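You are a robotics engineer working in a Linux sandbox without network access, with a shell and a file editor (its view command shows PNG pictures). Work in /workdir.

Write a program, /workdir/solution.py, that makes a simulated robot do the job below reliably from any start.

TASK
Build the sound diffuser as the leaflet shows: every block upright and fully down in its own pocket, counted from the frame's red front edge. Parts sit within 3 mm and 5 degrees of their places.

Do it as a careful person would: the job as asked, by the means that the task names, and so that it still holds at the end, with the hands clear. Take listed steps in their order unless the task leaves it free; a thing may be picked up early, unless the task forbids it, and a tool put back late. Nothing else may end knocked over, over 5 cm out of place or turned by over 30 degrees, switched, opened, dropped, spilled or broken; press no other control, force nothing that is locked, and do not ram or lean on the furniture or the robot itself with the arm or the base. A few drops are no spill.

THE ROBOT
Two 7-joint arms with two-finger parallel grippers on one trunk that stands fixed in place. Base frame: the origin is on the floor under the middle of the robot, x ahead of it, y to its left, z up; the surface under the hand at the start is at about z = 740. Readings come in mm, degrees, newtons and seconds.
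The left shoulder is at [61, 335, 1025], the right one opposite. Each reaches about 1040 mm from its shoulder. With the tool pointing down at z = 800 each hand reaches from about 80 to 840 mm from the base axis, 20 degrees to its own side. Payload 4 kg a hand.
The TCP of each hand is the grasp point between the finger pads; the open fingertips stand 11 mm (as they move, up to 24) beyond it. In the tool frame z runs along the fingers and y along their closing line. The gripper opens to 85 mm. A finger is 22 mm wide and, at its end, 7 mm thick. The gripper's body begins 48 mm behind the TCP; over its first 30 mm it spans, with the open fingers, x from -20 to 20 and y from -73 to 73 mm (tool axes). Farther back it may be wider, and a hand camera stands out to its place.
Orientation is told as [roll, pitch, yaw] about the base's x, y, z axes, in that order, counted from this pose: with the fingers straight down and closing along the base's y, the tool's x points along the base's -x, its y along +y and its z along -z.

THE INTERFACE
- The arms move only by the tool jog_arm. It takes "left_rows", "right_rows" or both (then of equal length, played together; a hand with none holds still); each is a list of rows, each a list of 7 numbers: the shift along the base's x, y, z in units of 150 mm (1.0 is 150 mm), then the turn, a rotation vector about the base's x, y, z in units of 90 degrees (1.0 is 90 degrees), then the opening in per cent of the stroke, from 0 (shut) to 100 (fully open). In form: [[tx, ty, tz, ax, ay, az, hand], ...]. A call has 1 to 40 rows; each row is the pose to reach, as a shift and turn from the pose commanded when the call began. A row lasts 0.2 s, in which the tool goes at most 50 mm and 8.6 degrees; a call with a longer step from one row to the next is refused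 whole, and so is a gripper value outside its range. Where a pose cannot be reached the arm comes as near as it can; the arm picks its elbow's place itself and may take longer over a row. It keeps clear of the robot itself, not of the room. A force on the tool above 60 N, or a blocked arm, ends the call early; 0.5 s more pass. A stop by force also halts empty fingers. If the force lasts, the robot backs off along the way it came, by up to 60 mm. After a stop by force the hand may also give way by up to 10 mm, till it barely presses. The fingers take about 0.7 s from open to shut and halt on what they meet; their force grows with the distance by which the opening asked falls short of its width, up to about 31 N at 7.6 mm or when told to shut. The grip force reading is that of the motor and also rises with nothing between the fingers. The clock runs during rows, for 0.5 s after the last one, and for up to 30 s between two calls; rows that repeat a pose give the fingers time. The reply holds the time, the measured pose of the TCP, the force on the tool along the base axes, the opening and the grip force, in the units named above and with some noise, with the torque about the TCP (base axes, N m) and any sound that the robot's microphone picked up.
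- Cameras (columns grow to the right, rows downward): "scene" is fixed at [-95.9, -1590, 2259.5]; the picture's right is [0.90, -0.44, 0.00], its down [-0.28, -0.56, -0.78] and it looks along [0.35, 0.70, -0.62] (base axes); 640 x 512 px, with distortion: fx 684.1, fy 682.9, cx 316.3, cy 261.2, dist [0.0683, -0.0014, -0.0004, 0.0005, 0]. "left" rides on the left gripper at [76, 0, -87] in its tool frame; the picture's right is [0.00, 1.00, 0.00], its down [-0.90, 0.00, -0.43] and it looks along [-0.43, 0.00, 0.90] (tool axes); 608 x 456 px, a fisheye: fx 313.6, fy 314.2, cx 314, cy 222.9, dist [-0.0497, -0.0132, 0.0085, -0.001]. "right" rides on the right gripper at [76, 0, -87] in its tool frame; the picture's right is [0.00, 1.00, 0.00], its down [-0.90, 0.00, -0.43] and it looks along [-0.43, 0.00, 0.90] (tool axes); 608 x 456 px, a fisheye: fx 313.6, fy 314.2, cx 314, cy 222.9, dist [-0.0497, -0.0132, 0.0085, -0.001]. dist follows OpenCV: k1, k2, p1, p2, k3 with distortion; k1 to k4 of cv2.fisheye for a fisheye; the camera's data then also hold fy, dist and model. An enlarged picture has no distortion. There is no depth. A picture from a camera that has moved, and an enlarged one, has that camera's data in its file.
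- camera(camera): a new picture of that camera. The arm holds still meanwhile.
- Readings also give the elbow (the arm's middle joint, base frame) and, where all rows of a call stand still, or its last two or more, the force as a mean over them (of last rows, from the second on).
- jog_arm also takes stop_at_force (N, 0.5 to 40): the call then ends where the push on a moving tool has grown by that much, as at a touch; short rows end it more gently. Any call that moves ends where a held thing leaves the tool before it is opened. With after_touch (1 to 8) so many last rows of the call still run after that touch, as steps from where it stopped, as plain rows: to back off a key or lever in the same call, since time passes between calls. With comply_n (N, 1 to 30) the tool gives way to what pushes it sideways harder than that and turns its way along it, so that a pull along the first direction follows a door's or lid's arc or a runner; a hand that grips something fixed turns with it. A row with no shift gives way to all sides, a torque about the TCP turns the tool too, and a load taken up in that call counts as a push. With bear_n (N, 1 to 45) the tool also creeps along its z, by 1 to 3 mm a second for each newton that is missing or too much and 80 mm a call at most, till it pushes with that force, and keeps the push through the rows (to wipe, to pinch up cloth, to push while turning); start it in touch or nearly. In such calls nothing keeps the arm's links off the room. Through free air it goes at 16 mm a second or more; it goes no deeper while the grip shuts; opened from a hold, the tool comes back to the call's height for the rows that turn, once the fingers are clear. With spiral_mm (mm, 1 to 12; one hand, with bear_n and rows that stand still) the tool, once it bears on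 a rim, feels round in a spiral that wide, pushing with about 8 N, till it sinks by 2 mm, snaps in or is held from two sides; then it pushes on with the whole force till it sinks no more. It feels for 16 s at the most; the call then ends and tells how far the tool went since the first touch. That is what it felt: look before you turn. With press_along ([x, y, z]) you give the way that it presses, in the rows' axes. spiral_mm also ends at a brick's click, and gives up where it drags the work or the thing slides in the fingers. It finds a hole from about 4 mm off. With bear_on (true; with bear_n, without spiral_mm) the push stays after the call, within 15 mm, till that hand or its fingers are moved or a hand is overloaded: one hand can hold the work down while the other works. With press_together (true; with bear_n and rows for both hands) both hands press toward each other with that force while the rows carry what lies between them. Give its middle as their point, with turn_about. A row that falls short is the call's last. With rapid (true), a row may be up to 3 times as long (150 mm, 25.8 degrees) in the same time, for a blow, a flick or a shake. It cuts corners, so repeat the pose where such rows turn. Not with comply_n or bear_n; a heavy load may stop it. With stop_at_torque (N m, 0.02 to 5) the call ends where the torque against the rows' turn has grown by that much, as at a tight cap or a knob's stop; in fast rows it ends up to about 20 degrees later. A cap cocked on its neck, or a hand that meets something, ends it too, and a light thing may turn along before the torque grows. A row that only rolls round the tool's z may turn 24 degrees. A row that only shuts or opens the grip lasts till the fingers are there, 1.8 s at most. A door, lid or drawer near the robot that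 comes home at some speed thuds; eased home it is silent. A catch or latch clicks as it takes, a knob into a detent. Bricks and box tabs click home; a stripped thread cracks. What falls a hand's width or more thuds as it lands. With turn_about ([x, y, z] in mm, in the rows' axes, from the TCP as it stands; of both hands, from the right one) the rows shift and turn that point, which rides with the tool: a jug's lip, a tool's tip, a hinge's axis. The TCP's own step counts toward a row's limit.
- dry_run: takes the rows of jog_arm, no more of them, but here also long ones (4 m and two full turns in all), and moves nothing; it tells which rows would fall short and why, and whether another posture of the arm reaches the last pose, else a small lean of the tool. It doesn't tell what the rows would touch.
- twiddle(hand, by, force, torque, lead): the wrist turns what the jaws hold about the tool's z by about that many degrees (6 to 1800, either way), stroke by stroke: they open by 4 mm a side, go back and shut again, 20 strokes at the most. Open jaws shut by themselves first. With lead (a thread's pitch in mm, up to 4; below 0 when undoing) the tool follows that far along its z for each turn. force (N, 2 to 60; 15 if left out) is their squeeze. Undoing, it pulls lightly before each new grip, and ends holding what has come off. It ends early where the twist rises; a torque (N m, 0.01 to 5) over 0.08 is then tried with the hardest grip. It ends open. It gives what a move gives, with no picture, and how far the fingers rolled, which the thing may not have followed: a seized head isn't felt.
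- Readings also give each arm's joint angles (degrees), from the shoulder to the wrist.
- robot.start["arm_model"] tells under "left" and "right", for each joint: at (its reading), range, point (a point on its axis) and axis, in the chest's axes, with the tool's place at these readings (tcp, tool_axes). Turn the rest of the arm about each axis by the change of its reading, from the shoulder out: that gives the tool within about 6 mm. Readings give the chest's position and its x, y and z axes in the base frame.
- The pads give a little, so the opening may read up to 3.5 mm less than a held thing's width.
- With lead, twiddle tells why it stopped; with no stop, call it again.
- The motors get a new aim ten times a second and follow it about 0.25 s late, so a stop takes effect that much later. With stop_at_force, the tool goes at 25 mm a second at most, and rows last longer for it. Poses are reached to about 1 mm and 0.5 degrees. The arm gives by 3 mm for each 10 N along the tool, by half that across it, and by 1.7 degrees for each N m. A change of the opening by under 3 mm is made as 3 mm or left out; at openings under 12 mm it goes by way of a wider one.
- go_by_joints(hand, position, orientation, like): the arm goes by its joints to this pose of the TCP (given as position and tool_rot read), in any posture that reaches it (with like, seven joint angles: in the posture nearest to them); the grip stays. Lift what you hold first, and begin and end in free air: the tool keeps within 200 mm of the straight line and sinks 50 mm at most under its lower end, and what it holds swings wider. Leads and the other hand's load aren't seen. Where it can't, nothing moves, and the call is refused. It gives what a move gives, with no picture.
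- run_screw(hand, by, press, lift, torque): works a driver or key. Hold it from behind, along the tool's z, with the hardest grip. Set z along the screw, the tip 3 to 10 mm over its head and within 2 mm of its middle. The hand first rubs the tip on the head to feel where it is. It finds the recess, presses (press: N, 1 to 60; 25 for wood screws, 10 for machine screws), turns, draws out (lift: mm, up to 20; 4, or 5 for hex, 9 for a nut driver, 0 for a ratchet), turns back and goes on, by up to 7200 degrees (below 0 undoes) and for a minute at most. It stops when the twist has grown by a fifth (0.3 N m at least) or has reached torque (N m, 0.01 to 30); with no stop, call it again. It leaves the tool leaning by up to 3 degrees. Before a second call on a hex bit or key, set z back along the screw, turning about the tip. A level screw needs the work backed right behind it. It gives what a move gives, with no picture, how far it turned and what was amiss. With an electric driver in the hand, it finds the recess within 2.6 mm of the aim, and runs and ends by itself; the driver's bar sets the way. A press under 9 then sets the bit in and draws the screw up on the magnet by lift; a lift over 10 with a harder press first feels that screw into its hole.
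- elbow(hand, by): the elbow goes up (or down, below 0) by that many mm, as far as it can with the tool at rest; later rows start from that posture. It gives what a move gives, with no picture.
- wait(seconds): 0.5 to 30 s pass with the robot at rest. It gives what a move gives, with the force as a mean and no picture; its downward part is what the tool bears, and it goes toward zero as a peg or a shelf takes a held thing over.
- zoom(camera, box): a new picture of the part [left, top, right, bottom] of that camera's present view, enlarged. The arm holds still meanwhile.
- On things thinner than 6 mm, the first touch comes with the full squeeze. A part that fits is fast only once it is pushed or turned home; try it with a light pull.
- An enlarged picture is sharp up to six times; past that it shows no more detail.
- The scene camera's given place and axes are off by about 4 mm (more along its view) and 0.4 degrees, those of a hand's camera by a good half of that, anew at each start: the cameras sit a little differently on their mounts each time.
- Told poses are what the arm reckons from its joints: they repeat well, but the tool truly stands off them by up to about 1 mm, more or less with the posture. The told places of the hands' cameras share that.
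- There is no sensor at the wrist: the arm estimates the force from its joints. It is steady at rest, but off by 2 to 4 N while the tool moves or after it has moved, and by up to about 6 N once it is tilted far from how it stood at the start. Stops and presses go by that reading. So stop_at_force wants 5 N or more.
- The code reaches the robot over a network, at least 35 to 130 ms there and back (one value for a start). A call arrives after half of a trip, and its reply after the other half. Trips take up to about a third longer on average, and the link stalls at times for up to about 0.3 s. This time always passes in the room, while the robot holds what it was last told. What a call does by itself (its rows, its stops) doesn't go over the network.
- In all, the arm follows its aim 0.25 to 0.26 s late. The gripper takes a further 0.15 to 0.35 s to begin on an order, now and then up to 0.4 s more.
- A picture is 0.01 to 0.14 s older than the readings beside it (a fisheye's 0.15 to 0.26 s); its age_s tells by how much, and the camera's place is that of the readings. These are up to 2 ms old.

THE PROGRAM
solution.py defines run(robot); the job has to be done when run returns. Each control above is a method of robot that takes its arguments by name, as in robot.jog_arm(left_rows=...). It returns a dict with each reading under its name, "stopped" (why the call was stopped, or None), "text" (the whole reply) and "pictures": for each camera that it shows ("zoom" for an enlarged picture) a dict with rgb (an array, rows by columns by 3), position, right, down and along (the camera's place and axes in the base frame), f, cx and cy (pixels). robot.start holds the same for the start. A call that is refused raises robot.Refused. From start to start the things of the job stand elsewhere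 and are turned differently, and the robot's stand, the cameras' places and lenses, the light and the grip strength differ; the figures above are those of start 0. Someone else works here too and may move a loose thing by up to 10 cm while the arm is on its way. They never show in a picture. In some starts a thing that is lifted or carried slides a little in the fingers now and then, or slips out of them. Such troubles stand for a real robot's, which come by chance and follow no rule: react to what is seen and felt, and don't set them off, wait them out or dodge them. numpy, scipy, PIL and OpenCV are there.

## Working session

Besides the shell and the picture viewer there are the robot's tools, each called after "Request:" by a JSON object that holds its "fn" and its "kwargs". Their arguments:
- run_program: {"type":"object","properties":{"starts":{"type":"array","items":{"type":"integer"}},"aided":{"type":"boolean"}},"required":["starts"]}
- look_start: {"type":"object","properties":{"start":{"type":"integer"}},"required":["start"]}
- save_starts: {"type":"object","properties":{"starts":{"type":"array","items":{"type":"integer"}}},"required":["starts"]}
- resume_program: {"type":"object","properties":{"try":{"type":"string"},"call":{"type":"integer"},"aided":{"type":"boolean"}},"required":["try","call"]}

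Start 0 reads:
clock: 0.0
left_position: [442.6, 124.3, 1089.6]
left_tool_rot: [0.0, 0.0, -0.1]
left_ft_force: [0.0, 0.0, 0.0]
left_ft_torque: [0.0, 0.0, 0.0]
left_opening: 85.2
left_grip_force: 0.0
left_joint angles: [7.7, 19.3, -30.0, 77.7, 9.6, 85.5, 143.1]
left_elbow: [196.1, 318.1, 1423.2]
right_position: [517.7, -351.3, 983.6]
right_tool_rot: [-0.1, -0.1, 0.0]
right_ft_force: [0.0, 0.0, 0.0]
right_ft_torque: [0.0, 0.0, 0.0]
right_opening: 85.2
right_grip_force: 0.1
right_joint angles: [34.0, 31.2, 58.5, 90.2, -27.3, 74.0, -151.6]
right_elbow: [248.9, -212.9, 1382.0]
chest position: [-0.0, 0.0, 1024.8]
chest axes: [[1.0, -0.0002, 0.0], [0.0002, 1.0, 0.0], [0.0, 0.0, 1.0]]
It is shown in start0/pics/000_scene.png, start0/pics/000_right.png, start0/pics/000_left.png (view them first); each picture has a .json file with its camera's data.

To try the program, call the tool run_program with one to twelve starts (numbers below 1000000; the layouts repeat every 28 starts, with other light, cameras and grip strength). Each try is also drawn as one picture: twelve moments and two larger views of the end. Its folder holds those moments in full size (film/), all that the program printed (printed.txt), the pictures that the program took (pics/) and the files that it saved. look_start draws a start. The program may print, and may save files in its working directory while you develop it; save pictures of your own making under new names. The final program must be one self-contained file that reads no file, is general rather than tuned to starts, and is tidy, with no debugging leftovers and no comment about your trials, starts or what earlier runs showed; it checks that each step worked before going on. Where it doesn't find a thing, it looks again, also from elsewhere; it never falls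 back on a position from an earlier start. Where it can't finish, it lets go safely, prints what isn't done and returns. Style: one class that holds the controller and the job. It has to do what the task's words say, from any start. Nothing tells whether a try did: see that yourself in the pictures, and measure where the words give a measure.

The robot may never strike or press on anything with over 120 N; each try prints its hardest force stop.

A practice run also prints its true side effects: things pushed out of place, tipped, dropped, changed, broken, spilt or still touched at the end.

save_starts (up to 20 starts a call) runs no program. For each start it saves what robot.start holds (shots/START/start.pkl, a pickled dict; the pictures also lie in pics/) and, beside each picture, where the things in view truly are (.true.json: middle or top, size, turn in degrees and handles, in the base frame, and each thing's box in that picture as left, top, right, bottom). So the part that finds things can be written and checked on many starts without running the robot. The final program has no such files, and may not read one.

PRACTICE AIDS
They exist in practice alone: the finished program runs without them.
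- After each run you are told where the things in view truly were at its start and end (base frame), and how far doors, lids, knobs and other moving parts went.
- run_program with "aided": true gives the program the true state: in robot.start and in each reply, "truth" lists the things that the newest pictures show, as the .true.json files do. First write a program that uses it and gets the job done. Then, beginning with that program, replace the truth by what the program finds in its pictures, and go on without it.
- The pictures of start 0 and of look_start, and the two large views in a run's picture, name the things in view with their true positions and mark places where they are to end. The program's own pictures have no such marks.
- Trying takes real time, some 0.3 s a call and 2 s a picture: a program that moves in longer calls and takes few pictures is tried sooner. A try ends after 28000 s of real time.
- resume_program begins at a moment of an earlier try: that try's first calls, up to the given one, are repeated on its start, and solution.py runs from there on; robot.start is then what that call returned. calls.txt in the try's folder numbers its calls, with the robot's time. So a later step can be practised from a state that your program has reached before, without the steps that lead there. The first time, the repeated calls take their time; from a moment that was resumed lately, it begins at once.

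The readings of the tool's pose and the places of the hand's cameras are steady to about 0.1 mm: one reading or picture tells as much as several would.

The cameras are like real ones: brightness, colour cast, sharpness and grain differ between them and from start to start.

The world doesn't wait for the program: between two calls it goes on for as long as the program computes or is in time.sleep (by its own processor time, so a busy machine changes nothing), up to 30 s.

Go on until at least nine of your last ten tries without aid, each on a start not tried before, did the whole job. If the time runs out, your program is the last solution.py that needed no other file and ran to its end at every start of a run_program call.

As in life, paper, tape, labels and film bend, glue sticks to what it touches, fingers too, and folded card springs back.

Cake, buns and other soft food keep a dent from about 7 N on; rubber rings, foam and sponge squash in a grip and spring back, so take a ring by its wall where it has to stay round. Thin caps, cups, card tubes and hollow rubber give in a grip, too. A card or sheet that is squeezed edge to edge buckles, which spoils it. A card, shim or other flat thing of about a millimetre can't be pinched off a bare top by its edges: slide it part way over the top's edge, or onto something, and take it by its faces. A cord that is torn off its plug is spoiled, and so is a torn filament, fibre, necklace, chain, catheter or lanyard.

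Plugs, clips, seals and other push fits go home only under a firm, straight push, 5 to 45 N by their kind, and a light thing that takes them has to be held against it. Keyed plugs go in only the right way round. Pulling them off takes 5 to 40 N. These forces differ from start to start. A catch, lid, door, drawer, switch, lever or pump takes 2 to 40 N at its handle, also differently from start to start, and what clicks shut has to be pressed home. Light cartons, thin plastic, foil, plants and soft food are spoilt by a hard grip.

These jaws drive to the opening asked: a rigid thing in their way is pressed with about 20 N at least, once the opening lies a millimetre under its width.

```bash
cd /workdir; ls -laR . | head -50; cat start0/pics/*.json; nproc; free -g; python3 -c "import cv2, scipy, numpy; print(cv2.__version__, scipy.__version__, numpy.__version__)"
```

```text
.:
total 16
drwxr-xr-x  4 agent agent 4096 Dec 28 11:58 .
drwxr-xr-x 22 root  root  4096 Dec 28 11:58 ..
drwxr-xr-x  2 agent agent 4096 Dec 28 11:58 pics
drwxr-xr-x  3 agent agent 4096 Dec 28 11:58 start0

./pics:
total 8
drwxr-xr-x 2 agent agent 4096 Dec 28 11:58 .
drwxr-xr-x 4 agent agent 4096 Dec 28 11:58 ..

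./start0:
total 12
drwxr-xr-x 3 agent agent 4096 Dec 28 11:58 .
drwxr-xr-x 4 agent agent 4096 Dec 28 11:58 ..
drwxr-xr-x 2 agent agent 4096 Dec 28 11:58 pics

./start0/pics:
total 1244
drwxr-xr-x 2 agent agent   4096 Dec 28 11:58 .
drwxr-xr-x 3 agent agent   4096 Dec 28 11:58 ..
-rw-r--r-- 1 agent agent    272 Jan  1  1970 000_left.json
-rw-r--r-- 1 agent agent 444723 Jan  1  1970 000_left.png
-rw-r--r-- 1 agent agent    272 Jan  1  1970 000_right.json
-rw-r--r-- 1 agent agent 360596 Jan  1  1970 000_right.png
-rw-r--r-- 1 agent agent    274 Jan  1  1970 000_scene.json
-rw-r--r-- 1 agent agent 439892 Jan  1  1970 000_scene.png
{"position": [366.8, 124.6, 1176.8], "right": [0.0021, 1.0, -0.0006], "down": [0.9026, -0.0017, 0.4304], "along": [0.4304, -0.0014, -0.9026], "f": 313.6, "cx": 314.0, "cy": 222.9, "fy": 314.2, "dist": [-0.0497, -0.0132, 0.0085, -0.001], "model": "fisheye", "age_s": 0.213}{"position": [441.5, -351.7, 1070.6], "right": [0.0005, 1.0, -0.0019], "down": [0.9019, 0.0004, 0.4321], "along": [0.4321, -0.0018, -0.9019], "f": 313.6, "cx": 314.0, "cy": 222.9, "fy": 314.2, "dist": [-0.0497, -0.0132, 0.0085, -0.001], "model": "fisheye", "age_s": 0.223}{"position": [-95.9, -1590.0, 2259.5], "right": [0.8963, -0.4434, 0.0], "down": [-0.275, -0.556, -0.7844], "along": [0.3478, 0.703, -0.6203], "f": 684.1, "cx": 316.3, "cy": 261.2, "fy": 682.9, "dist": [0.0683, -0.0014, -0.0004, 0.0005, 0], "model": "radial", "age_s": 0.039}2
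               total        used        free      shared  buff/cache   available
Mem:               3           0           3           0           0           3
Swap:              0           0           0
4.12.0 1.16.1 2.3.5
```

View /workdir/start0/pics/000_scene.png

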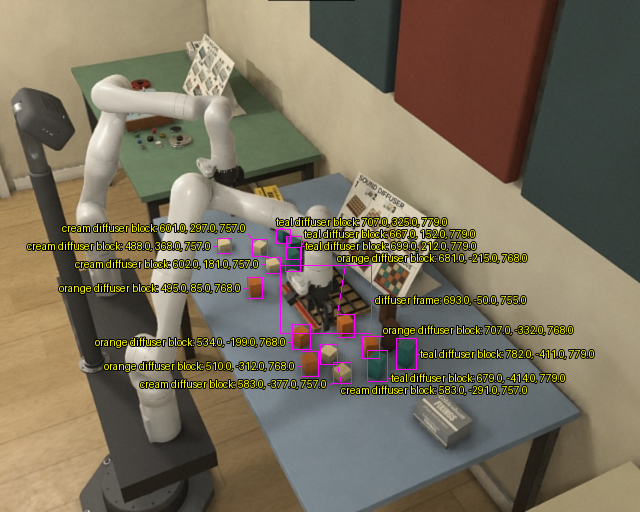

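View /workdir/start0/pics/000_right.png

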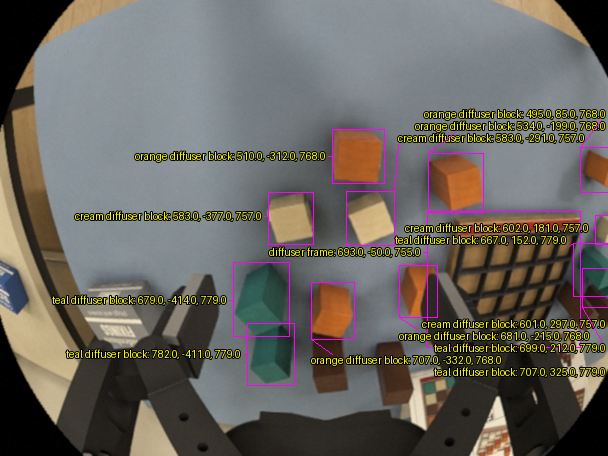

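View /workdir/start0/pics/000_left.png

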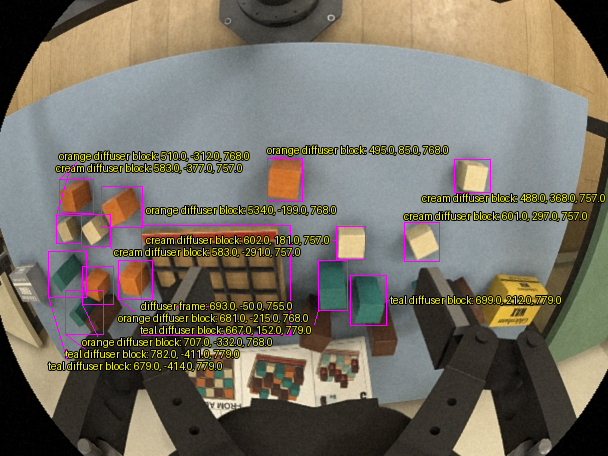

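Request:
{"fn": "save_starts", "kwargs": {"starts": [0,1,2,3,4,5,6,7,8,9,10,11,12,13]}}

```text
shots/0: start.pkl, pics/000_scene.true.json, pics/000_right.true.json, pics/000_left.true.json
shots/1: start.pkl, pics/000_scene.true.json, pics/000_right.true.json, pics/000_left.true.json
shots/2: start.pkl, pics/000_scene.true.json, pics/000_right.true.json, pics/000_left.true.json
shots/3: start.pkl, pics/000_scene.true.json, pics/000_right.true.json, pics/000_left.true.json
shots/4: start.pkl, pics/000_scene.true.json, pics/000_right.true.json, pics/000_left.true.json
shots/5: start.pkl, pics/000_scene.true.json, pics/000_right.true.json, pics/000_left.true.json
shots/6: start.pkl, pics/000_scene.true.json, pics/000_right.true.json, pics/000_left.true.json
shots/7: start.pkl, pics/000_scene.true.json, pics/000_right.true.json, pics/000_left.true.json
shots/8: start.pkl, pics/000_scene.true.json, pics/000_right.true.json, pics/000_left.true.json
shots/9: start.pkl, pics/000_scene.true.json, pics/000_right.true.json, pics/000_left.true.json
shots/10: start.pkl, pics/000_scene.true.json, pics/000_right.true.json, pics/000_left.true.json
shots/11: start.pkl, pics/000_scene.true.json, pics/000_right.true.json, pics/000_left.true.json
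shots/12: start.pkl, pics/000_scene.true.json, pics/000_right.true.json, pics/000_left.true.json
shots/13: start.pkl, pics/000_scene.true.json, pics/000_right.true.json, pics/000_left.true.json
```

```bash
cd /workdir; ls shots/0 shots/0/pics; cat shots/0/pics/000_scene.true.json; echo; cat shots/0/pics/000_left.true.json; python3 -c "
import pickle
d=pickle.load(open('shots/0/start.pkl','rb'))
for k,v in d.items():
    if k=='pictures':
        for c,p in v.items(): print(c,{a:(b if a!='rgb' else b.shape) for a,b in p.items()})
    else: print(k,v)
"
```

```text
shots/0:
pics
start.pkl

shots/0/pics:
000_left.json
000_left.png
000_left.true.json
000_right.json
000_right.png
000_right.true.json
000_scene.json
000_scene.png
000_scene.true.json
{"time_s": 0.0, "things": [{"name": "diffuser frame", "centre": [693.0, -50.0, 755.0], "size": [246.0, 214.0, 30.0], "yaw": -88.0, "tilt": 0, "foot_top_z": [740.0, 770.0], "box": [280, 265, 371, 333]}, {"name": "cream diffuser block", "centre": [602.0, 181.0, 757.0], "size": [40.0, 40.0, 34.0], "yaw": -90.0, "tilt": 0, "foot_top_z": [740.0, 774.0], "box": [265, 257, 280, 273]}, {"name": "cream diffuser block", "centre": [583.0, -377.0, 757.0], "size": [40.0, 40.0, 34.0], "yaw": -77.0, "tilt": 0, "foot_top_z": [740.0, 774.0], "box": [333, 362, 351, 383]}, {"name": "cream diffuser block", "centre": [488.0, 368.0, 757.0], "size": [40.0, 40.0, 34.0], "yaw": -2.0, "tilt": 0, "foot_top_z": [740.0, 774.0], "box": [217, 238, 231, 253]}, {"name": "cream diffuser block", "centre": [583.0, -291.0, 757.0], "size": [40.0, 40.0, 34.0], "yaw": -66.0, "tilt": 0, "foot_top_z": [740.0, 774.0], "box": [320, 344, 337, 364]}, {"name": "orange diffuser block", "centre": [510.0, -312.0, 768.0], "size": [40.0, 40.0, 56.0], "yaw": -93.0, "tilt": 0, "foot_top_z":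 [740.0, 796.0], "box": [301, 351, 318, 376]}, {"name": "orange diffuser block", "centre": [534.0, -199.0, 768.0], "size": [40.0, 40.0, 56.0], "yaw": -73.0, "tilt": 0, "foot_top_z": [740.0, 796.0], "box": [292, 324, 310, 349]}, {"name": "cream diffuser block", "centre": [601.0, 297.0, 757.0], "size": [40.0, 40.0, 34.0], "yaw": -60.0, "tilt": 0, "foot_top_z": [740.0, 774.0], "box": [252, 239, 267, 256]}, {"name": "orange diffuser block", "centre": [495.0, 85.0, 768.0], "size": [40.0, 40.0, 56.0], "yaw": -98.0, "tilt": 0, "foot_top_z": [740.0, 796.0], "box": [247, 277, 262, 298]}, {"name": "orange diffuser block", "centre": [681.0, -215.0, 768.0], "size": [40.0, 40.0, 56.0], "yaw": 86.0, "tilt": 0, "foot_top_z": [740.0, 796.0], "box": [337, 314, 354, 337]}, {"name": "teal diffuser block", "centre": [699.0, 212.0, 779.0], "size": [40.0, 40.0, 78.0], "yaw": -95.0, "tilt": 0, "foot_top_z": [740.0, 818.0], "box": [286, 236, 301, 259]}, {"name": "teal diffuser block", "centre": [667.0, 152.0, 779.0], "size": [40.0, 40.0, 78.0], "yaw": -86.0, "tilt": 0, "foot_top_z": [740.0, 818.0], "box": [285, 247, 300, 271]}, {"name": "orange diffuser block", "centre": [707.0, -332.0, 768.0], "size": [40.0, 40.0, 56.0], "yaw": -107.0, "tilt": 0, "foot_top_z": [740.0, 796.0], "box": [362, 336, 379, 358]}, {"name": "teal diffuser block", "centre": [707.0, 325.0, 779.0], "size": [40.0, 40.0, 78.0], "yaw": -72.0, "tilt": 0, "foot_top_z": [740.0, 818.0], "box": [276, 229, 290, 243]}, {"name": "teal diffuser block", "centre": [782.0, -411.0, 779.0], "size": [40.0, 40.0, 78.0], "yaw": -63.0, "tilt": 0, "foot_top_z": [740.0, 818.0], "box": [396, 338, 416, 369]}, {"name": "teal diffuser block", "centre": [679.0, -414.0, 779.0], "size": [40.0, 40.0, 78.0], "yaw": -59.0, "tilt": 0, "foot_top_z": [740.0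, 818.0], "box": [367, 350, 387, 381]}]}
{"time_s": 0.0, "things": [{"name": "diffuser frame", "centre": [693.0, -50.0, 755.0], "size": [246.0, 214.0, 30.0], "yaw": -88.0, "tilt": 0, "foot_top_z": [740.0, 770.0], "box": [141, 225, 290, 335]}, {"name": "cream diffuser block", "centre": [602.0, 181.0, 757.0], "size": [40.0, 40.0, 34.0], "yaw": -90.0, "tilt": 0, "foot_top_z": [740.0, 774.0], "box": [336, 226, 365, 259]}, {"name": "cream diffuser block", "centre": [583.0, -377.0, 757.0], "size": [40.0, 40.0, 34.0], "yaw": -77.0, "tilt": 0, "foot_top_z": [740.0, 774.0], "box": [56, 215, 81, 243]}, {"name": "cream diffuser block", "centre": [488.0, 368.0, 757.0], "size": [40.0, 40.0, 34.0], "yaw": -2.0, "tilt": 0, "foot_top_z": [740.0, 774.0], "box": [454, 159, 490, 192]}, {"name": "cream diffuser block", "centre": [583.0, -291.0, 757.0], "size": [40.0, 40.0, 34.0], "yaw": -66.0, "tilt": 0, "foot_top_z": [740.0, 774.0], "box": [81, 214, 110, 246]}, {"name": "orange diffuser block", "centre": [510.0, -312.0, 768.0], "size": [40.0, 40.0, 56.0], "yaw": -93.0, "tilt": 0, "foot_top_z": [740.0, 796.0], "box": [59, 179, 93, 213]}, {"name": "orange diffuser block", "centre": [534.0, -199.0, 768.0], "size": [40.0, 40.0, 56.0], "yaw": -73.0, "tilt": 0, "foot_top_z": [740.0, 796.0], "box": [101, 186, 142, 227]}, {"name": "cream diffuser block", "centre": [601.0, 297.0, 757.0], "size": [40.0, 40.0, 34.0], "yaw": -60.0, "tilt": 0, "foot_top_z": [740.0, 774.0], "box": [404, 222, 439, 261]}, {"name": "orange diffuser block", "centre": [495.0, 85.0, 768.0], "size": [40.0, 40.0, 56.0], "yaw": -98.0, "tilt": 0, "foot_top_z": [740.0, 796.0], "box": [267, 158, 302, 201]}, {"name": "orange diffuser block", "centre": [681.0, -215.0, 768.0], "size": [40.0, 40.0, 56.0], "yaw": 86.0, "tilt": 0, "foot_top_z":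 [740.0, 796.0], "box": [118, 260, 152, 299]}, {"name": "teal diffuser block", "centre": [699.0, 212.0, 779.0], "size": [40.0, 40.0, 78.0], "yaw": -95.0, "tilt": 0, "foot_top_z": [740.0, 818.0], "box": [350, 275, 386, 325]}, {"name": "teal diffuser block", "centre": [667.0, 152.0, 779.0], "size": [40.0, 40.0, 78.0], "yaw": -86.0, "tilt": 0, "foot_top_z": [740.0, 818.0], "box": [318, 260, 347, 310]}, {"name": "orange diffuser block", "centre": [707.0, -332.0, 768.0], "size": [40.0, 40.0, 56.0], "yaw": -107.0, "tilt": 0, "foot_top_z": [740.0, 796.0], "box": [82, 266, 113, 304]}, {"name": "teal diffuser block", "centre": [707.0, 325.0, 779.0], "size": [40.0, 40.0, 78.0], "yaw": -72.0, "tilt": 0, "foot_top_z": [740.0, 818.0]}, {"name": "teal diffuser block", "centre": [782.0, -411.0, 779.0], "size": [40.0, 40.0, 78.0], "yaw": -63.0, "tilt": 0, "foot_top_z": [740.0, 818.0], "box": [65, 290, 103, 334]}, {"name": "teal diffuser block", "centre": [679.0, -414.0, 779.0], "size": [40.0, 40.0, 78.0], "yaw": -59.0, "tilt": 0, "foot_top_z": [740.0, 818.0], "box": [48, 251, 86, 297]}]}stopped None
text clock: 0.0
left_position: [442.6, 124.3, 1089.6]
left_tool_rot: [0.0, 0.0, -0.1]
left_ft_force: [0.0, 0.0, 0.0]
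left_ft_torque: [0.0, 0.0, 0.0]
left_opening: 85.2
left_grip_force: 0.0
left_joint angles: [7.7, 19.3, -30.0, 77.7, 9.6, 85.5, 143.1]
left_elbow: [196.1, 318.1, 1423.2]
right_position: [517.7, -351.3, 983.6]
right_tool_rot: [-0.1, -0.1, 0.0]
right_ft_force: [0.0, 0.0, 0.0]
right_ft_torque: [0.0, 0.0, 0.0]
right_opening: 85.2
right_grip_force: 0.1
right_joint angles: [34.0, 31.2, 58.5, 90.2, -27.3, 74.0, -151.6]
right_elbow: [248.9, -212.9, 1382.0]
chest position: [-0.0, 0.0, 1024.8]
chest axes: [[1.0, -0.0002, 0.0], [0.0002, 1.0, 0.0], [0.0, 0.0, 1.0]]
clock 0.0
left_position [442.6, 124.3, 1089.6]
left_tool_rot [0.0, 0.0, -0.1]
left_ft_force [0.0, 0.0, 0.0]
left_ft_torque [0.0, 0.0, 0.0]
left_opening 85.2
left_grip_force 0.0
left_joint angles [7.7, 19.3, -30.0, 77.7, 9.6, 85.5, 143.1]
left_elbow [196.1, 318.1, 1423.2]
right_position [517.7, -351.3, 983.6]
right_tool_rot [-0.1, -0.1, 0.0]
right_ft_force [0.0, 0.0, 0.0]
right_ft_torque [0.0, 0.0, 0.0]
right_opening 85.2
right_grip_force 0.1
right_joint angles [34.0, 31.2, 58.5, 90.2, -27.3, 74.0, -151.6]
right_elbow [248.9, -212.9, 1382.0]
chest position [-0.0, 0.0, 1024.8]
chest axes [[1.0, -0.0002, 0.0], [0.0002, 1.0, 0.0], [0.0, 0.0, 1.0]]
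scene {'position': array([  -95.9, -1590. ,  2259.5]), 'right': array([ 0.8963, -0.4434,  0.    ]), 'down': array([-0.275 , -0.556 , -0.7844]), 'along': array([ 0.3478,  0.703 , -0.6203]), 'f': 684.1, 'cx': 316.3, 'cy': 261.2, 'fy': 682.9, 'dist': array([ 0.0683, -0.0014, -0.0004,  0.0005,  0.    ]), 'model': 'radial', 'age_s': 0.039, 'rgb': (512, 640, 3)}
right {'position': array([ 441.5, -351.7, 1070.6]), 'right': array([ 5.0e-04,  1.0e+00, -1.9e-03]), 'down': array([9.019e-01, 4.000e-04, 4.321e-01]), 'along': array([ 0.4321, -0.0018, -0.9019]), 'f': 313.6, 'cx': 314.0, 'cy': 222.9, 'fy': 314.2, 'dist': array([-0.0497, -0.0132,  0.0085, -0.001 ]), 'model': 'fisheye', 'age_s': 0.223, 'rgb': (456, 608, 3)}
left {'position': array([ 366.8,  124.6, 1176.8]), 'right': array([ 2.1e-03,  1.0e+00, -6.0e-04]), 'down': array([ 0.9026, -0.0017,  0.4304]), 'along': array([ 0.4304, -0.0014, -0.9026]), 'f': 313.6, 'cx': 314.0, 'cy': 222.9, 'fy': 314.2, 'dist': array([-0.0497, -0.0132,  0.0085, -0.001 ]), 'model': 'fisheye', 'age_s': 0.213, 'rgb': (456, 608, 3)}
arm_model {'left': {'at': [7.66, 19.34, -29.95, 77.66, 9.56, 85.51, 143.11], 'range': [[-175.0, 175.0], [-126.0, 126.0], [-175.0, 175.0], [2.0, 145.0], [-175.0, 175.0], [-117.0, 117.0], [-175.0, 175.0]], 'point': [[60.0, 330.0, -128.4], [60.7, 335.3, 0.0], [130.6, 332.4, 198.5], [195.9, 318.0, 398.1], [358.3, 188.0, 382.8], [442.6, 124.4, 374.4], [442.4, 124.3, 207.0]], 'axis': [[0.0, 0.0, -1.0], [0.1333, 0.9911, 0.0], [0.3282, -0.0442, 0.9436], [0.5825, 0.7959, -0.1653], [0.7966, -0.5993, -0.0786], [0.6012, 0.7991, 0.0002], [-0.0001, 0.0003, -1.0]], 'slides': [False, False, False, False, False, False, False], 'tcp': [442.4, 124.3, 64.9], 'tool_axes': [[-1.0, 0.0012, 0.0001], [0.0012, 1.0, 0.0003], [-0.0001, 0.0003, -1.0]]},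 'right': {'at': [34.03, 31.17, 58.49, 90.23, -27.3, 73.98, -151.59], 'range': [[-175.0, 175.0], [-126.0, 126.0], [-175.0, 175.0], [2.0, 145.0], [-175.0, 175.0], [-117.0, 117.0], [-175.0, 175.0]], 'point': [[60.0, -330.0, -128.4], [63.0, -334.5, 0.0], [156.8, -278.8, 180.0], [249.1, -212.5, 357.2], [427.4, -302.4, 297.3], [517.1, -350.7, 268.2], [517.4, -350.8, 100.8]], 'axis': [[0.0, 0.0, 1.0], [-0.5597, 0.8287, 0.0], [-0.429, -0.2897, -0.8556], [0.312, 0.8414, -0.4413], [-0.846, 0.4574, 0.274], [0.4755, 0.8797, -0.0003], [-0.0017, 0.0013, 1.0]], 'slides': [False, False, False, False, False, False, False], 'tcp': [517.7, -351.0, -41.3], 'tool_axes': [[-1.0, -0.0002, -0.0017], [-0.0002, 1.0, -0.0013], [0.0017, -0.0013, -1.0]]}}
```

View /workdir/shots/0/pics/000_scene.png

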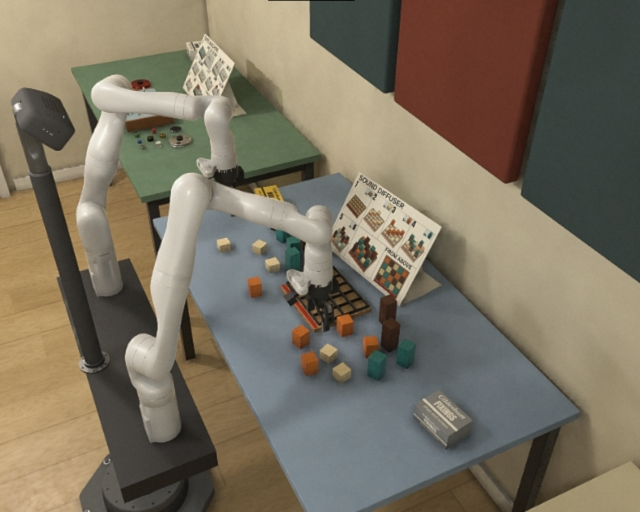

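```bash
cd /workdir; mkdir -p tmp; python3 -c "
import cv2, numpy as np
for g in range(2):
    ims=[cv2.imread(f'shots/{i}/pics/000_scene.png') for i in range(1+g*6,7+g*6)]
    cv2.imwrite(f'tmp/sc{g}.png', np.vstack([np.hstack(ims[:3]),np.hstack(ims[3:])]))
"
python3 -c "
import json,glob,collections
for i in range(14):
    T={}
    for f in glob.glob(f'shots/{i}/pics/*.true.json'):
        for t in json.load(open(f))['things']:
            T[(t['name'],tuple(t['centre']))]=t
    print(i, collections.Counter((k[0],tuple(t['size'])) for k,t in T.items()))
    for k,t in T.items():
        if 'block' not in k[0]: print('   ',t)
"
```

```text
0 Counter({('cream diffuser block', (40.0, 40.0, 34.0)): 5, ('orange diffuser block', (40.0, 40.0, 56.0)): 5, ('teal diffuser block', (40.0, 40.0, 78.0)): 5, ('diffuser frame', (246.0, 214.0, 30.0)): 1})
    {'name': 'diffuser frame', 'centre': [693.0, -50.0, 755.0], 'size': [246.0, 214.0, 30.0], 'yaw': -88.0, 'tilt': 0, 'foot_top_z': [740.0, 770.0], 'box': [141, 225, 290, 335]}
1 Counter({('cream diffuser block', (40.0, 40.0, 34.0)): 5, ('orange diffuser block', (40.0, 40.0, 56.0)): 5, ('teal diffuser block', (40.0, 40.0, 78.0)): 5, ('diffuser frame', (246.0, 214.0, 30.0)): 1})
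    {'name': 'diffuser frame', 'centre': [725.0, -142.0, 755.0], 'size': [246.0, 214.0, 30.0], 'yaw': 167.0, 'tilt': 0, 'foot_top_z': [740.0, 770.0], 'box': [121, 249, 272, 394]}
2 Counter({('cream diffuser block', (40.0, 40.0, 34.0)): 5, ('orange diffuser block', (40.0, 40.0, 56.0)): 5, ('teal diffuser block', (40.0, 40.0, 78.0)): 5, ('diffuser frame', (246.0, 214.0, 30.0)): 1})
    {'name': 'diffuser frame', 'centre': [537.0, 33.0, 755.0], 'size': [246.0, 214.0, 30.0], 'yaw': -94.0, 'tilt': 0, 'foot_top_z': [740.0, 770.0], 'box': [117, 67, 317, 248]}
3 Counter({('cream diffuser block', (40.0, 40.0, 34.0)): 5, ('orange diffuser block', (40.0, 40.0, 56.0)): 5, ('teal diffuser block', (40.0, 40.0, 78.0)): 5, ('diffuser frame', (246.0, 214.0, 30.0)): 1})
    {'name': 'diffuser frame', 'centre': [499.0, -156.0, 755.0], 'size': [246.0, 214.0, 30.0], 'yaw': 3.0, 'tilt': 0, 'foot_top_z': [740.0, 770.0], 'box': [101, 147, 266, 323]}
4 Counter({('cream diffuser block', (40.0, 40.0, 34.0)): 5, ('orange diffuser block', (40.0, 40.0, 56.0)): 5, ('teal diffuser block', (40.0, 40.0, 78.0)): 5, ('diffuser frame', (246.0, 214.0, 30.0)): 1})
    {'name': 'diffuser frame', 'centre': [647.0, 47.0, 755.0], 'size': [246.0, 214.0, 30.0], 'yaw': -97.0, 'tilt': 0, 'foot_top_z': [740.0, 770.0], 'box': [129, 159, 303, 319]}
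5 Counter({('cream diffuser block', (40.0, 40.0, 34.0)): 5, ('orange diffuser block', (40.0, 40.0, 56.0)): 5, ('teal diffuser block', (40.0, 40.0, 78.0)): 5, ('diffuser frame', (246.0, 214.0, 30.0)): 1})
    {'name': 'diffuser frame', 'centre': [728.0, 5.0, 755.0], 'size': [246.0, 214.0, 30.0], 'yaw': -179.0, 'tilt': 0, 'foot_top_z': [740.0, 770.0], 'box': [106, 228, 270, 370]}
6 Counter({('cream diffuser block', (40.0, 40.0, 34.0)): 5, ('orange diffuser block', (40.0, 40.0, 56.0)): 5, ('teal diffuser block', (40.0, 40.0, 78.0)): 5, ('diffuser frame', (246.0, 214.0, 30.0)): 1})
    {'name': 'diffuser frame', 'centre': [699.0, -107.0, 755.0], 'size': [246.0, 214.0, 30.0], 'yaw': -77.0, 'tilt': 0, 'foot_top_z': [740.0, 770.0], 'box': [114, 229, 289, 361]}
7 Counter({('cream diffuser block', (40.0, 40.0, 34.0)): 5, ('orange diffuser block', (40.0, 40.0, 56.0)): 5, ('teal diffuser block', (40.0, 40.0, 78.0)): 5, ('diffuser frame', (246.0, 214.0, 30.0)): 1})
    {'name': 'diffuser frame', 'centre': [616.0, -56.0, 755.0], 'size': [246.0, 214.0, 30.0], 'yaw': -80.0, 'tilt': 0, 'foot_top_z': [740.0, 770.0], 'box': [116, 174, 287, 315]}
8 Counter({('cream diffuser block', (40.0, 40.0, 34.0)): 5, ('orange diffuser block', (40.0, 40.0, 56.0)): 5, ('teal diffuser block', (40.0, 40.0, 78.0)): 5, ('diffuser frame', (246.0, 214.0, 30.0)): 1})
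    {'name': 'diffuser frame', 'centre': [668.0, -99.0, 755.0], 'size': [246.0, 214.0, 30.0], 'yaw': -84.0, 'tilt': 0, 'foot_top_z': [740.0, 770.0], 'box': [144, 269, 314, 387]}
9 Counter({('cream diffuser block', (40.0, 40.0, 34.0)): 5, ('orange diffuser block', (40.0, 40.0, 56.0)): 5, ('teal diffuser block', (40.0, 40.0, 78.0)): 5, ('diffuser frame', (246.0, 214.0, 30.0)): 1})
    {'name': 'diffuser frame', 'centre': [648.0, 43.0, 755.0], 'size': [246.0, 214.0, 30.0], 'yaw': -89.0, 'tilt': 0, 'foot_top_z': [740.0, 770.0], 'box': [104, 181, 289, 333]}
10 Counter({('cream diffuser block', (40.0, 40.0, 34.0)): 5, ('orange diffuser block', (40.0, 40.0, 56.0)): 5, ('teal diffuser block', (40.0, 40.0, 78.0)): 5, ('diffuser frame', (246.0, 214.0, 30.0)): 1})
    {'name': 'diffuser frame', 'centre': [667.0, -75.0, 755.0], 'size': [246.0, 214.0, 30.0], 'yaw': -93.0, 'tilt': 0, 'foot_top_z': [740.0, 770.0], 'box': [82, 175, 242, 324]}
11 Counter({('cream diffuser block', (40.0, 40.0, 34.0)): 5, ('orange diffuser block', (40.0, 40.0, 56.0)): 5, ('teal diffuser block', (40.0, 40.0, 78.0)): 5, ('diffuser frame', (246.0, 214.0, 30.0)): 1})
    {'name': 'diffuser frame', 'centre': [643.0, -9.0, 755.0], 'size': [246.0, 214.0, 30.0], 'yaw': -94.0, 'tilt': 0, 'foot_top_z': [740.0, 770.0], 'box': [114, 153, 294, 318]}
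12 Counter({('cream diffuser block', (40.0, 40.0, 34.0)): 5, ('orange diffuser block', (40.0, 40.0, 56.0)): 5, ('teal diffuser block', (40.0, 40.0, 78.0)): 5, ('diffuser frame', (246.0, 214.0, 30.0)): 1})
    {'name': 'diffuser frame', 'centre': [687.0, -167.0, 755.0], 'size': [246.0, 214.0, 30.0], 'yaw': -91.0, 'tilt': 0, 'foot_top_z': [740.0, 770.0], 'box': [114, 172, 267, 302]}
13 Counter({('cream diffuser block', (40.0, 40.0, 34.0)): 5, ('orange diffuser block', (40.0, 40.0, 56.0)): 5, ('teal diffuser block', (40.0, 40.0, 78.0)): 5, ('diffuser frame', (246.0, 214.0, 30.0)): 1})
    {'name': 'diffuser frame', 'centre': [587.0, -65.0, 755.0], 'size': [246.0, 214.0, 30.0], 'yaw': -84.0, 'tilt': 0, 'foot_top_z': [740.0, 770.0], 'box': [96, 172, 259, 317]}
```

View /workdir/tmp/sc0.png

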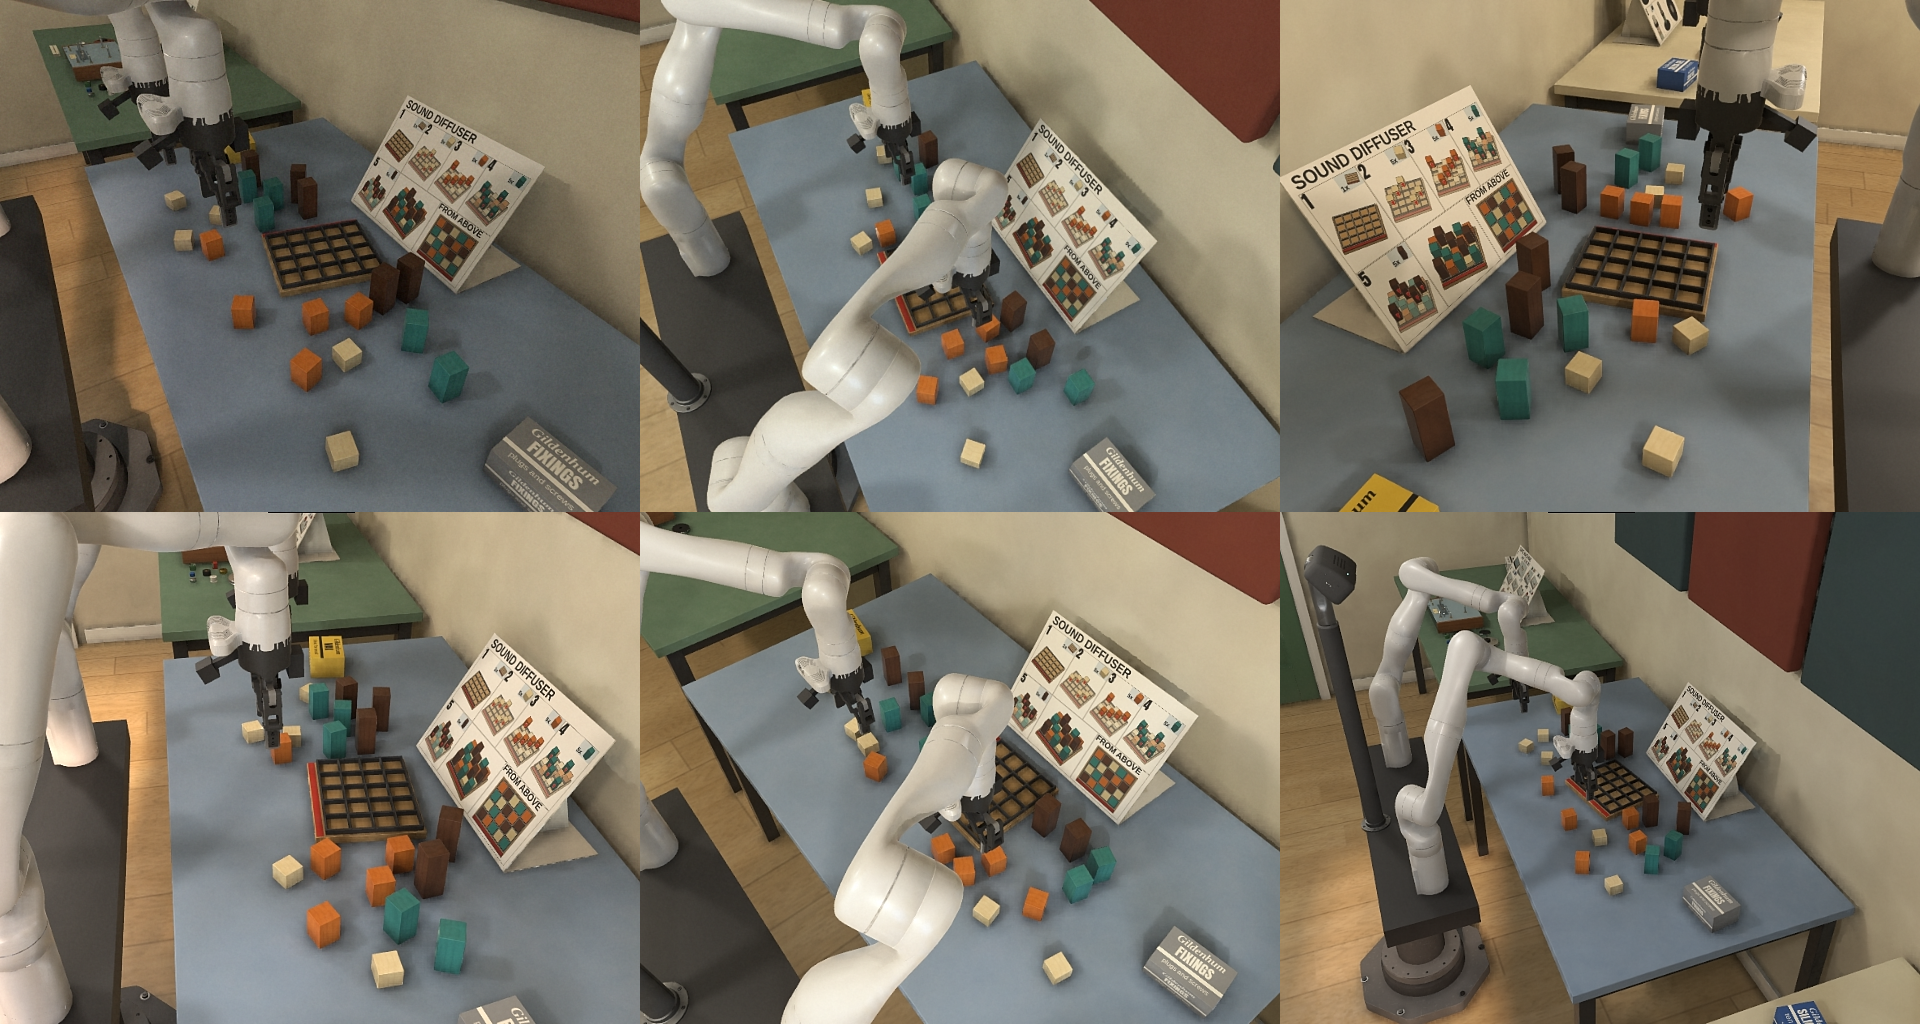

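```bash
cd /workdir; cat > solution.py <<'EOF'
import numpy as np, pickle, time
from scipy.spatial.transform import Rotation as Rot
def run(robot):
    s=robot.start
    print(s.keys())
    print(s.get('truth'))
    r=robot.zoom(camera='scene',box=[0,80,280,360])
    print(r['text'])
    print({k:(v if k!='rgb' else v.shape) for k,v in r['pictures']['zoom'].items()})
    r=robot.zoom(camera='scene',box=[165,150,275,260])
    print({k:(v if k!='rgb' else v.shape) for k,v in r['pictures']['zoom'].items()})
    r=robot.zoom(camera='scene',box=[270,210,450,330])
    print({k:(v if k!='rgb' else v.shape) for k,v in r['pictures']['zoom'].items()})
    r=robot.zoom(camera='left',box=[90,130,290,330])
    print(r['text'])
    print({k:(v if k!='rgb' else v.shape) for k,v in r['pictures']['zoom'].items()})
    r=robot.jog_arm(left_rows=[[0,0,0.1,0,0,0,100]])
    print(r.keys(), r['pictures'].keys())
    print(r['text'])
    r=robot.camera(camera='left')
    print(r['text'])
    r=robot.dry_run(left_rows=[[1,0,0,0,0,0,100],[2,0,0,0,0,0,100],[3,0,0,0,0,0,100],[4,0,0,0,0,0,100]])
    print(r)
EOF
```

```text
(no output)
```

Request:
{"fn": "run_program", "kwargs": {"starts": [3], "aided": true}}

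```text
start 3: the program ran to its end; ended at 1 s after 7 calls; force stops 0; side effects: none; picture: runs/002_start3/film.png
truly, at the start (base frame, mm): diffuser frame middle [499.0, -156.0, 755.0], turned 3.0 degrees; cream diffuser block middle [386.0, 1.0, 757.0], turned -128.0 degrees; cream diffuser block middle [518.0, -526.0, 757.0], turned -85.0 degrees; cream diffuser block middle [381.0, 218.0, 757.0], turned -100.0 degrees; cream diffuser block middle [539.0, -407.0, 757.0], turned -78.0 degrees; orange diffuser block middle [362.0, -411.0, 768.0], turned -132.0 degrees; orange diffuser block middle [488.0, -339.0, 768.0], turned -84.0 degrees; cream diffuser block middle [519.0, 124.0, 757.0], turned 79.0 degrees; orange diffuser block middle [459.0, 2.0, 768.0], turned -79.0 degrees; orange diffuser block middle [613.0, -338.0, 768.0], turned -4.0 degrees; teal diffuser block middle [675.0, 124.0, 779.0], turned -105.0 degrees; teal diffuser block middle [560.0, 54.0, 779.0], turned -55.0 degrees; orange diffuser block middle [547.0, -330.0, 768.0], turned -90.0 degrees; teal diffuser block middle [591.0, 201.0, 779.0], turned -71.0 degrees; teal diffuser block middle [590.0, -572.0, 779.0], turned -110.0 degrees; teal diffuser block middle [620.0, -476.0, 779.0], turned -108.0 degrees
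truly, at the end (base frame, mm): diffuser frame middle [499.0, -156.0, 755.0], turned 3.0 degrees; cream diffuser block middle [386.0, 1.0, 757.0], turned -128.0 degrees; cream diffuser block middle [518.0, -526.0, 757.0], turned -85.0 degrees; cream diffuser block middle [381.0, 218.0, 757.0], turned -100.0 degrees; cream diffuser block middle [539.0, -407.0, 757.0], turned -78.0 degrees; orange diffuser block middle [362.0, -411.0, 768.0], turned -132.0 degrees; orange diffuser block middle [488.0, -339.0, 768.0], turned -84.0 degrees; cream diffuser block middle [519.0, 124.0, 757.0], turned 79.0 degrees; orange diffuser block middle [459.0, 2.0, 768.0], turned -79.0 degrees; orange diffuser block middle [613.0, -338.0, 768.0], turned -4.0 degrees; teal diffuser block middle [675.0, 124.0, 779.0], turned -105.0 degrees; teal diffuser block middle [560.0, 54.0, 779.0], turned -55.0 degrees; orange diffuser block middle [547.0, -330.0, 768.0], turned -90.0 degrees; teal diffuser block middle [591.0, 201.0, 779.0], turned -71.0 degrees; teal diffuser block middle [590.0, -572.0, 779.0], turned -110.0 degrees; teal diffuser block middle [620.0, -476.0, 779.0], turned -108.0 degrees
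m and 0.0 degrees; no clear posture reaches the last pose from here)', 'truth': [{'name': 'diffuser frame', 'centre': [499.0, -156.0, 755.0], 'size': [246.0, 214.0, 30.0], 'yaw': 3.0, 'tilt': 0, 'foot_top_z': [740.0, 770.0]}, {'name': 'cream diffuser block', 'centre': [386.0, 1.0, 757.0], 'size': [40.0, 40.0, 34.0], 'yaw': -128.0, 'tilt': 0, 'foot_top_z': [740.0, 774.0]}, {'name': 'cream diffuser block', 'centre': [518.0, -526.0, 757.0], 'size': [40.0, 40.0, 34.0], 'yaw': -85.0, 'tilt': 0, 'foot_top_z': [740.0, 774.0]}, {'name': 'cream diffuser block', 'centre': [381.0, 218.0, 757.0], 'size': [40.0, 40.0, 34.0], 'yaw': -100.0, 'tilt': 0, 'foot_top_z': [740.0, 774.0]}, {'name': 'cream diffuser block', 'centre': [539.0, -407.0, 757.0], 'size': [40.0, 40.0, 34.0], 'yaw': -78.0, 'tilt': 0, 'foot_top_z': [740.0, 774.0]}, {'name': 'orange diffuser block', 'centre': [362.0, -411.0, 768.0], 'size': [40.0, 40.0, 56.0], 'yaw': -132.0, 'tilt': 0, 'foot_top_z': [740.0, 796.0]}, {'name': 'orange diffuser block', 'centre': [488.0, -339.0, 768.0], 'size': [40.0, 40.0, 56.0], 'yaw': -84.0, 'tilt': 0, 'foot_top_z': [740.0, 796.0]}, {'name': 'cream diffuser block', 'centre': [519.0, 124.0, 757.0], 'size': [40.0, 40.0, 34.0], 'yaw': 79.0, 'tilt': 0, 'foot_top_z': [740.0, 774.0]}, {'name': 'orange diffuser block', 'centre': [459.0, 2.0, 768.0], 'size': [40.0, 40.0, 56.0], 'yaw': -79.0, 'tilt': 0, 'foot_top_z': [740.0, 796.0]}, {'name': 'orange diffuser block', 'centre': [613.0, -338.0, 768.0], 'size': [40.0, 40.0, 56.0], 'yaw': -4.0, 'tilt': 0, 'foot_top_z': [740.0, 796.0]}, {'name': 'teal diffuser block', 'centre': [675.0, 124.0, 779.0], 'size': [40.0, 40.0, 78.0], 'yaw': -105.0, 'tilt': 0, 'foot_top_z': [740.0, 818.0]}, {'name': 'teal diffuser block', 'centre': [560.0, 54.0, 779.0], 'size':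 [40.0, 40.0, 78.0], 'yaw': -55.0, 'tilt': 0, 'foot_top_z': [740.0, 818.0]}, {'name': 'orange diffuser block', 'centre': [547.0, -330.0, 768.0], 'size': [40.0, 40.0, 56.0], 'yaw': -90.0, 'tilt': 0, 'foot_top_z': [740.0, 796.0]}, {'name': 'teal diffuser block', 'centre': [591.0, 201.0, 779.0], 'size': [40.0, 40.0, 78.0], 'yaw': -71.0, 'tilt': 0, 'foot_top_z': [740.0, 818.0]}, {'name': 'teal diffuser block', 'centre': [590.0, -572.0, 779.0], 'size': [40.0, 40.0, 78.0], 'yaw': -110.0, 'tilt': 0, 'foot_top_z': [740.0, 818.0]}, {'name': 'teal diffuser block', 'centre': [620.0, -476.0, 779.0], 'size': [40.0, 40.0, 78.0], 'yaw': -108.0, 'tilt': 0, 'foot_top_z': [740.0, 818.0]}], 'pictures': {}}
```

```bash
cd /workdir; ls -R runs/002_start3; cut -c1-700 runs/002_start3/printed.txt; cat runs/002_start3/calls.txt
```

```text
runs/002_start3:
calls.txt
film
film.png
pics
printed.txt
solution.py

runs/002_start3/film:
00_0s.png
01_0s.png
02_0s.png
03_0s.png
04_0s.png
05_0s.png
06_1s.png
07_1s.png
08_1s.png
09_1s.png
10_1s.png
11_1s.png

runs/002_start3/pics:
000_left.json
000_left.png
000_right.json
000_right.png
000_scene.json
000_scene.png
001_zoom.json
001_zoom.png
002_zoom.json
002_zoom.png
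003_zoom.json
003_zoom.png
004_zoom.json
004_zoom.png
006_left.json
006_left.png
dict_keys(['stopped', 'text', 'clock', 'left_position', 'left_tool_rot', 'left_ft_force', 'left_ft_torque', 'left_opening', 'left_grip_force', 'left_joint angles', 'left_elbow', 'right_position', 'right_tool_rot', 'right_ft_force', 'right_ft_torque', 'right_opening', 'right_grip_force', 'right_joint angles', 'right_elbow', 'chest position', 'chest axes', 'truth', 'pictures', 'arm_model'])
[{'name': 'diffuser frame', 'centre': [499.0, -156.0, 755.0], 'size': [246.0, 214.0, 30.0], 'yaw': 3.0, 'tilt': 0, 'foot_top_z': [740.0, 770.0]}, {'name': 'cream diffuser block', 'centre': [386.0, 1.0, 757.0], 'size': [40.0, 40.0, 34.0], 'yaw': -128.0, 'tilt': 0, 'foot_top_z': [740.0, 774.0]}, {'name': 'cream diffuser block', 'centre': [518.0, -526.0, 757.0], 'size': [40.0, 40.0, 34.0], 'yaw': -85.0, 'tilt': 0, 'foot_top_z': [740.0, 774.0]}, {'name': 'cream diffuser block', 'centre': [381.0, 218.0, 757.0], 'size': [40.0, 40.0, 34.0], 'yaw': -100.0, 'tilt': 0, 'foot_top_z': [740.0, 774.0]}, {'name': 'cream diffuser block', 'centre': [539.0, -407.0, 757.0], 'size': [40.0, 40.0, 34.0], 'yaw': -
1.83 times; it has an f, cx and cy of its own
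{'position': array([ 322.8,  662.1, 1370.4]), 'right': array([-0.9533, -0.302 ,  0.    ]), 'down': array([-0.178 ,  0.5618, -0.8079]), 'along': array([ 0.244 , -0.7702, -0.5893]), 'f': 1048.7, 'cx': 593.9, 'cy': 330.6, 'age_s': 0.052, 'rgb': (512, 640, 3)}
{'position': array([ 322.8,  662.1, 1370.4]), 'right': array([-0.9533, -0.302 ,  0.    ]), 'down': array([-0.178 ,  0.5618, -0.8079]), 'along': array([ 0.244 , -0.7702, -0.5893]), 'f': 2664.7, 'cx': 767.0, 'cy': 517.6, 'age_s': 0.076, 'rgb': (512, 640, 3)}
{'position': array([ 322.8,  662.1, 1370.4]), 'right': array([-0.9533, -0.302 ,  0.    ]), 'down': array([-0.178 ,  0.5618, -0.8079]), 'along': array([ 0.244 , -0.7702, -0.5893]), 'f': 2038.8, 'cx': 165.0, 'cy': 224.5, 'age_s': 0.089, 'rgb': (512, 640, 3)}
2.17 times; it has an f, cx and cy of its own
{'position': array([ 299.9,   29.6, 1101.7]), 'right': array([-4.0e-04,  1.0e+00, -1.1e-03]), 'down': array([9.024e-01, 8.000e-04, 4.308e-01]), 'along': array([ 4.308e-01, -8.000e-04, -9.024e-01]), 'f': 680.1, 'cx': 660.1, 'cy': 280.6, 'age_s': 0.217, 'rgb': (608, 608, 3)}
dict_keys(['stopped', 'text', 'clock', 'left_position', 'left_tool_rot', 'left_ft_force', 'left_ft_torque', 'left_opening', 'left_grip_force', 'left_joint angles', 'left_elbow', 'right_position', 'right_tool_rot', 'right_ft_force', 'right_ft_torque', 'right_opening', 'right_grip_force', 'right_joint angles', 'right_elbow', "left joints allow a turn about the tool's z of", 'chest position', 'chest axes', 'truth', 'pictures']) dict_keys([])
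clock: 1.1
left_position: [375.0, 29.9, 1030.1]
left_tool_rot: [-0.1, 0.0, 0.0]
left_ft_force: [0.1, 0.4, -5.7]
left_ft_torque: [0.01, -0.02, 0.01]
left_opening: 85.1
left_grip_force: 0.0
left_joint angles: [24.9, 20.5, -26.4, 86.6, 9.2, 75.0, 127.8]
left_elbow: [194.0, 275.1, 1420.0]
right_position: [440.6, -319.0, 1050.9]
right_tool_rot: [0.1, -0.1, -0.1]
right_ft_force: [0.0, -0.1, 0.0]
right_ft_torque: [0.02, -0.01, 0.01]
right_opening: 85.1
right_grip_force: 0.1
right_joint angles: [-50.9, 37.5, -91.4, 92.5, 37.5, 88.8, 138.2]
right_elbow: [209.0, -533.0, 1362.0]
left joints allow a turn about the tool's z of: [100.0, -360.0]
chest position: [-0.0, -0.1, 1024.9]
chest axes: [[1.0, 0.0, 0.0], [0.0, 1.0, 0.0], [0.0, 0.0, 1.0]]
taken
{'stopped': None, 'text': 'left hand would fall short: row 2, 3, 4 (row 2: joint 4 at its end (1 is at the shoulder); short by 22.0 mm and 0.0 degrees; no clear posture reaches the last pose from here)', 'left hand would fall short': 'row 2, 3, 4 (row 2: joint 4 at its end (1 is at the shoulder); short by 22.0 mm and 0.0 degrees; no clear posture reaches the last pose from here)', 'truth': [{'name': 'diffuser frame', 'centre': [499.0, -156.0, 755.0], 'size': [246.0, 214.0, 30.0], 'yaw': 3.0, 'tilt': 0, 'foot_top_z': [740.0, 770.0]}, {'name': 'cream diffuser block', 'centre': [386.0, 1.0, 757.0], 'size': [40.0, 40.0, 34.0], 'yaw': -128.0, 'tilt': 0, 'foot_top_z': [740.0, 774.0]}, {'name': 'cr
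1 0.1 s zoom
2 0.2 s zoom
3 0.2 s zoom
4 0.3 s zoom
5 1.1 s jog_arm
6 1.2 s camera
7 1.3 s dry_run
```

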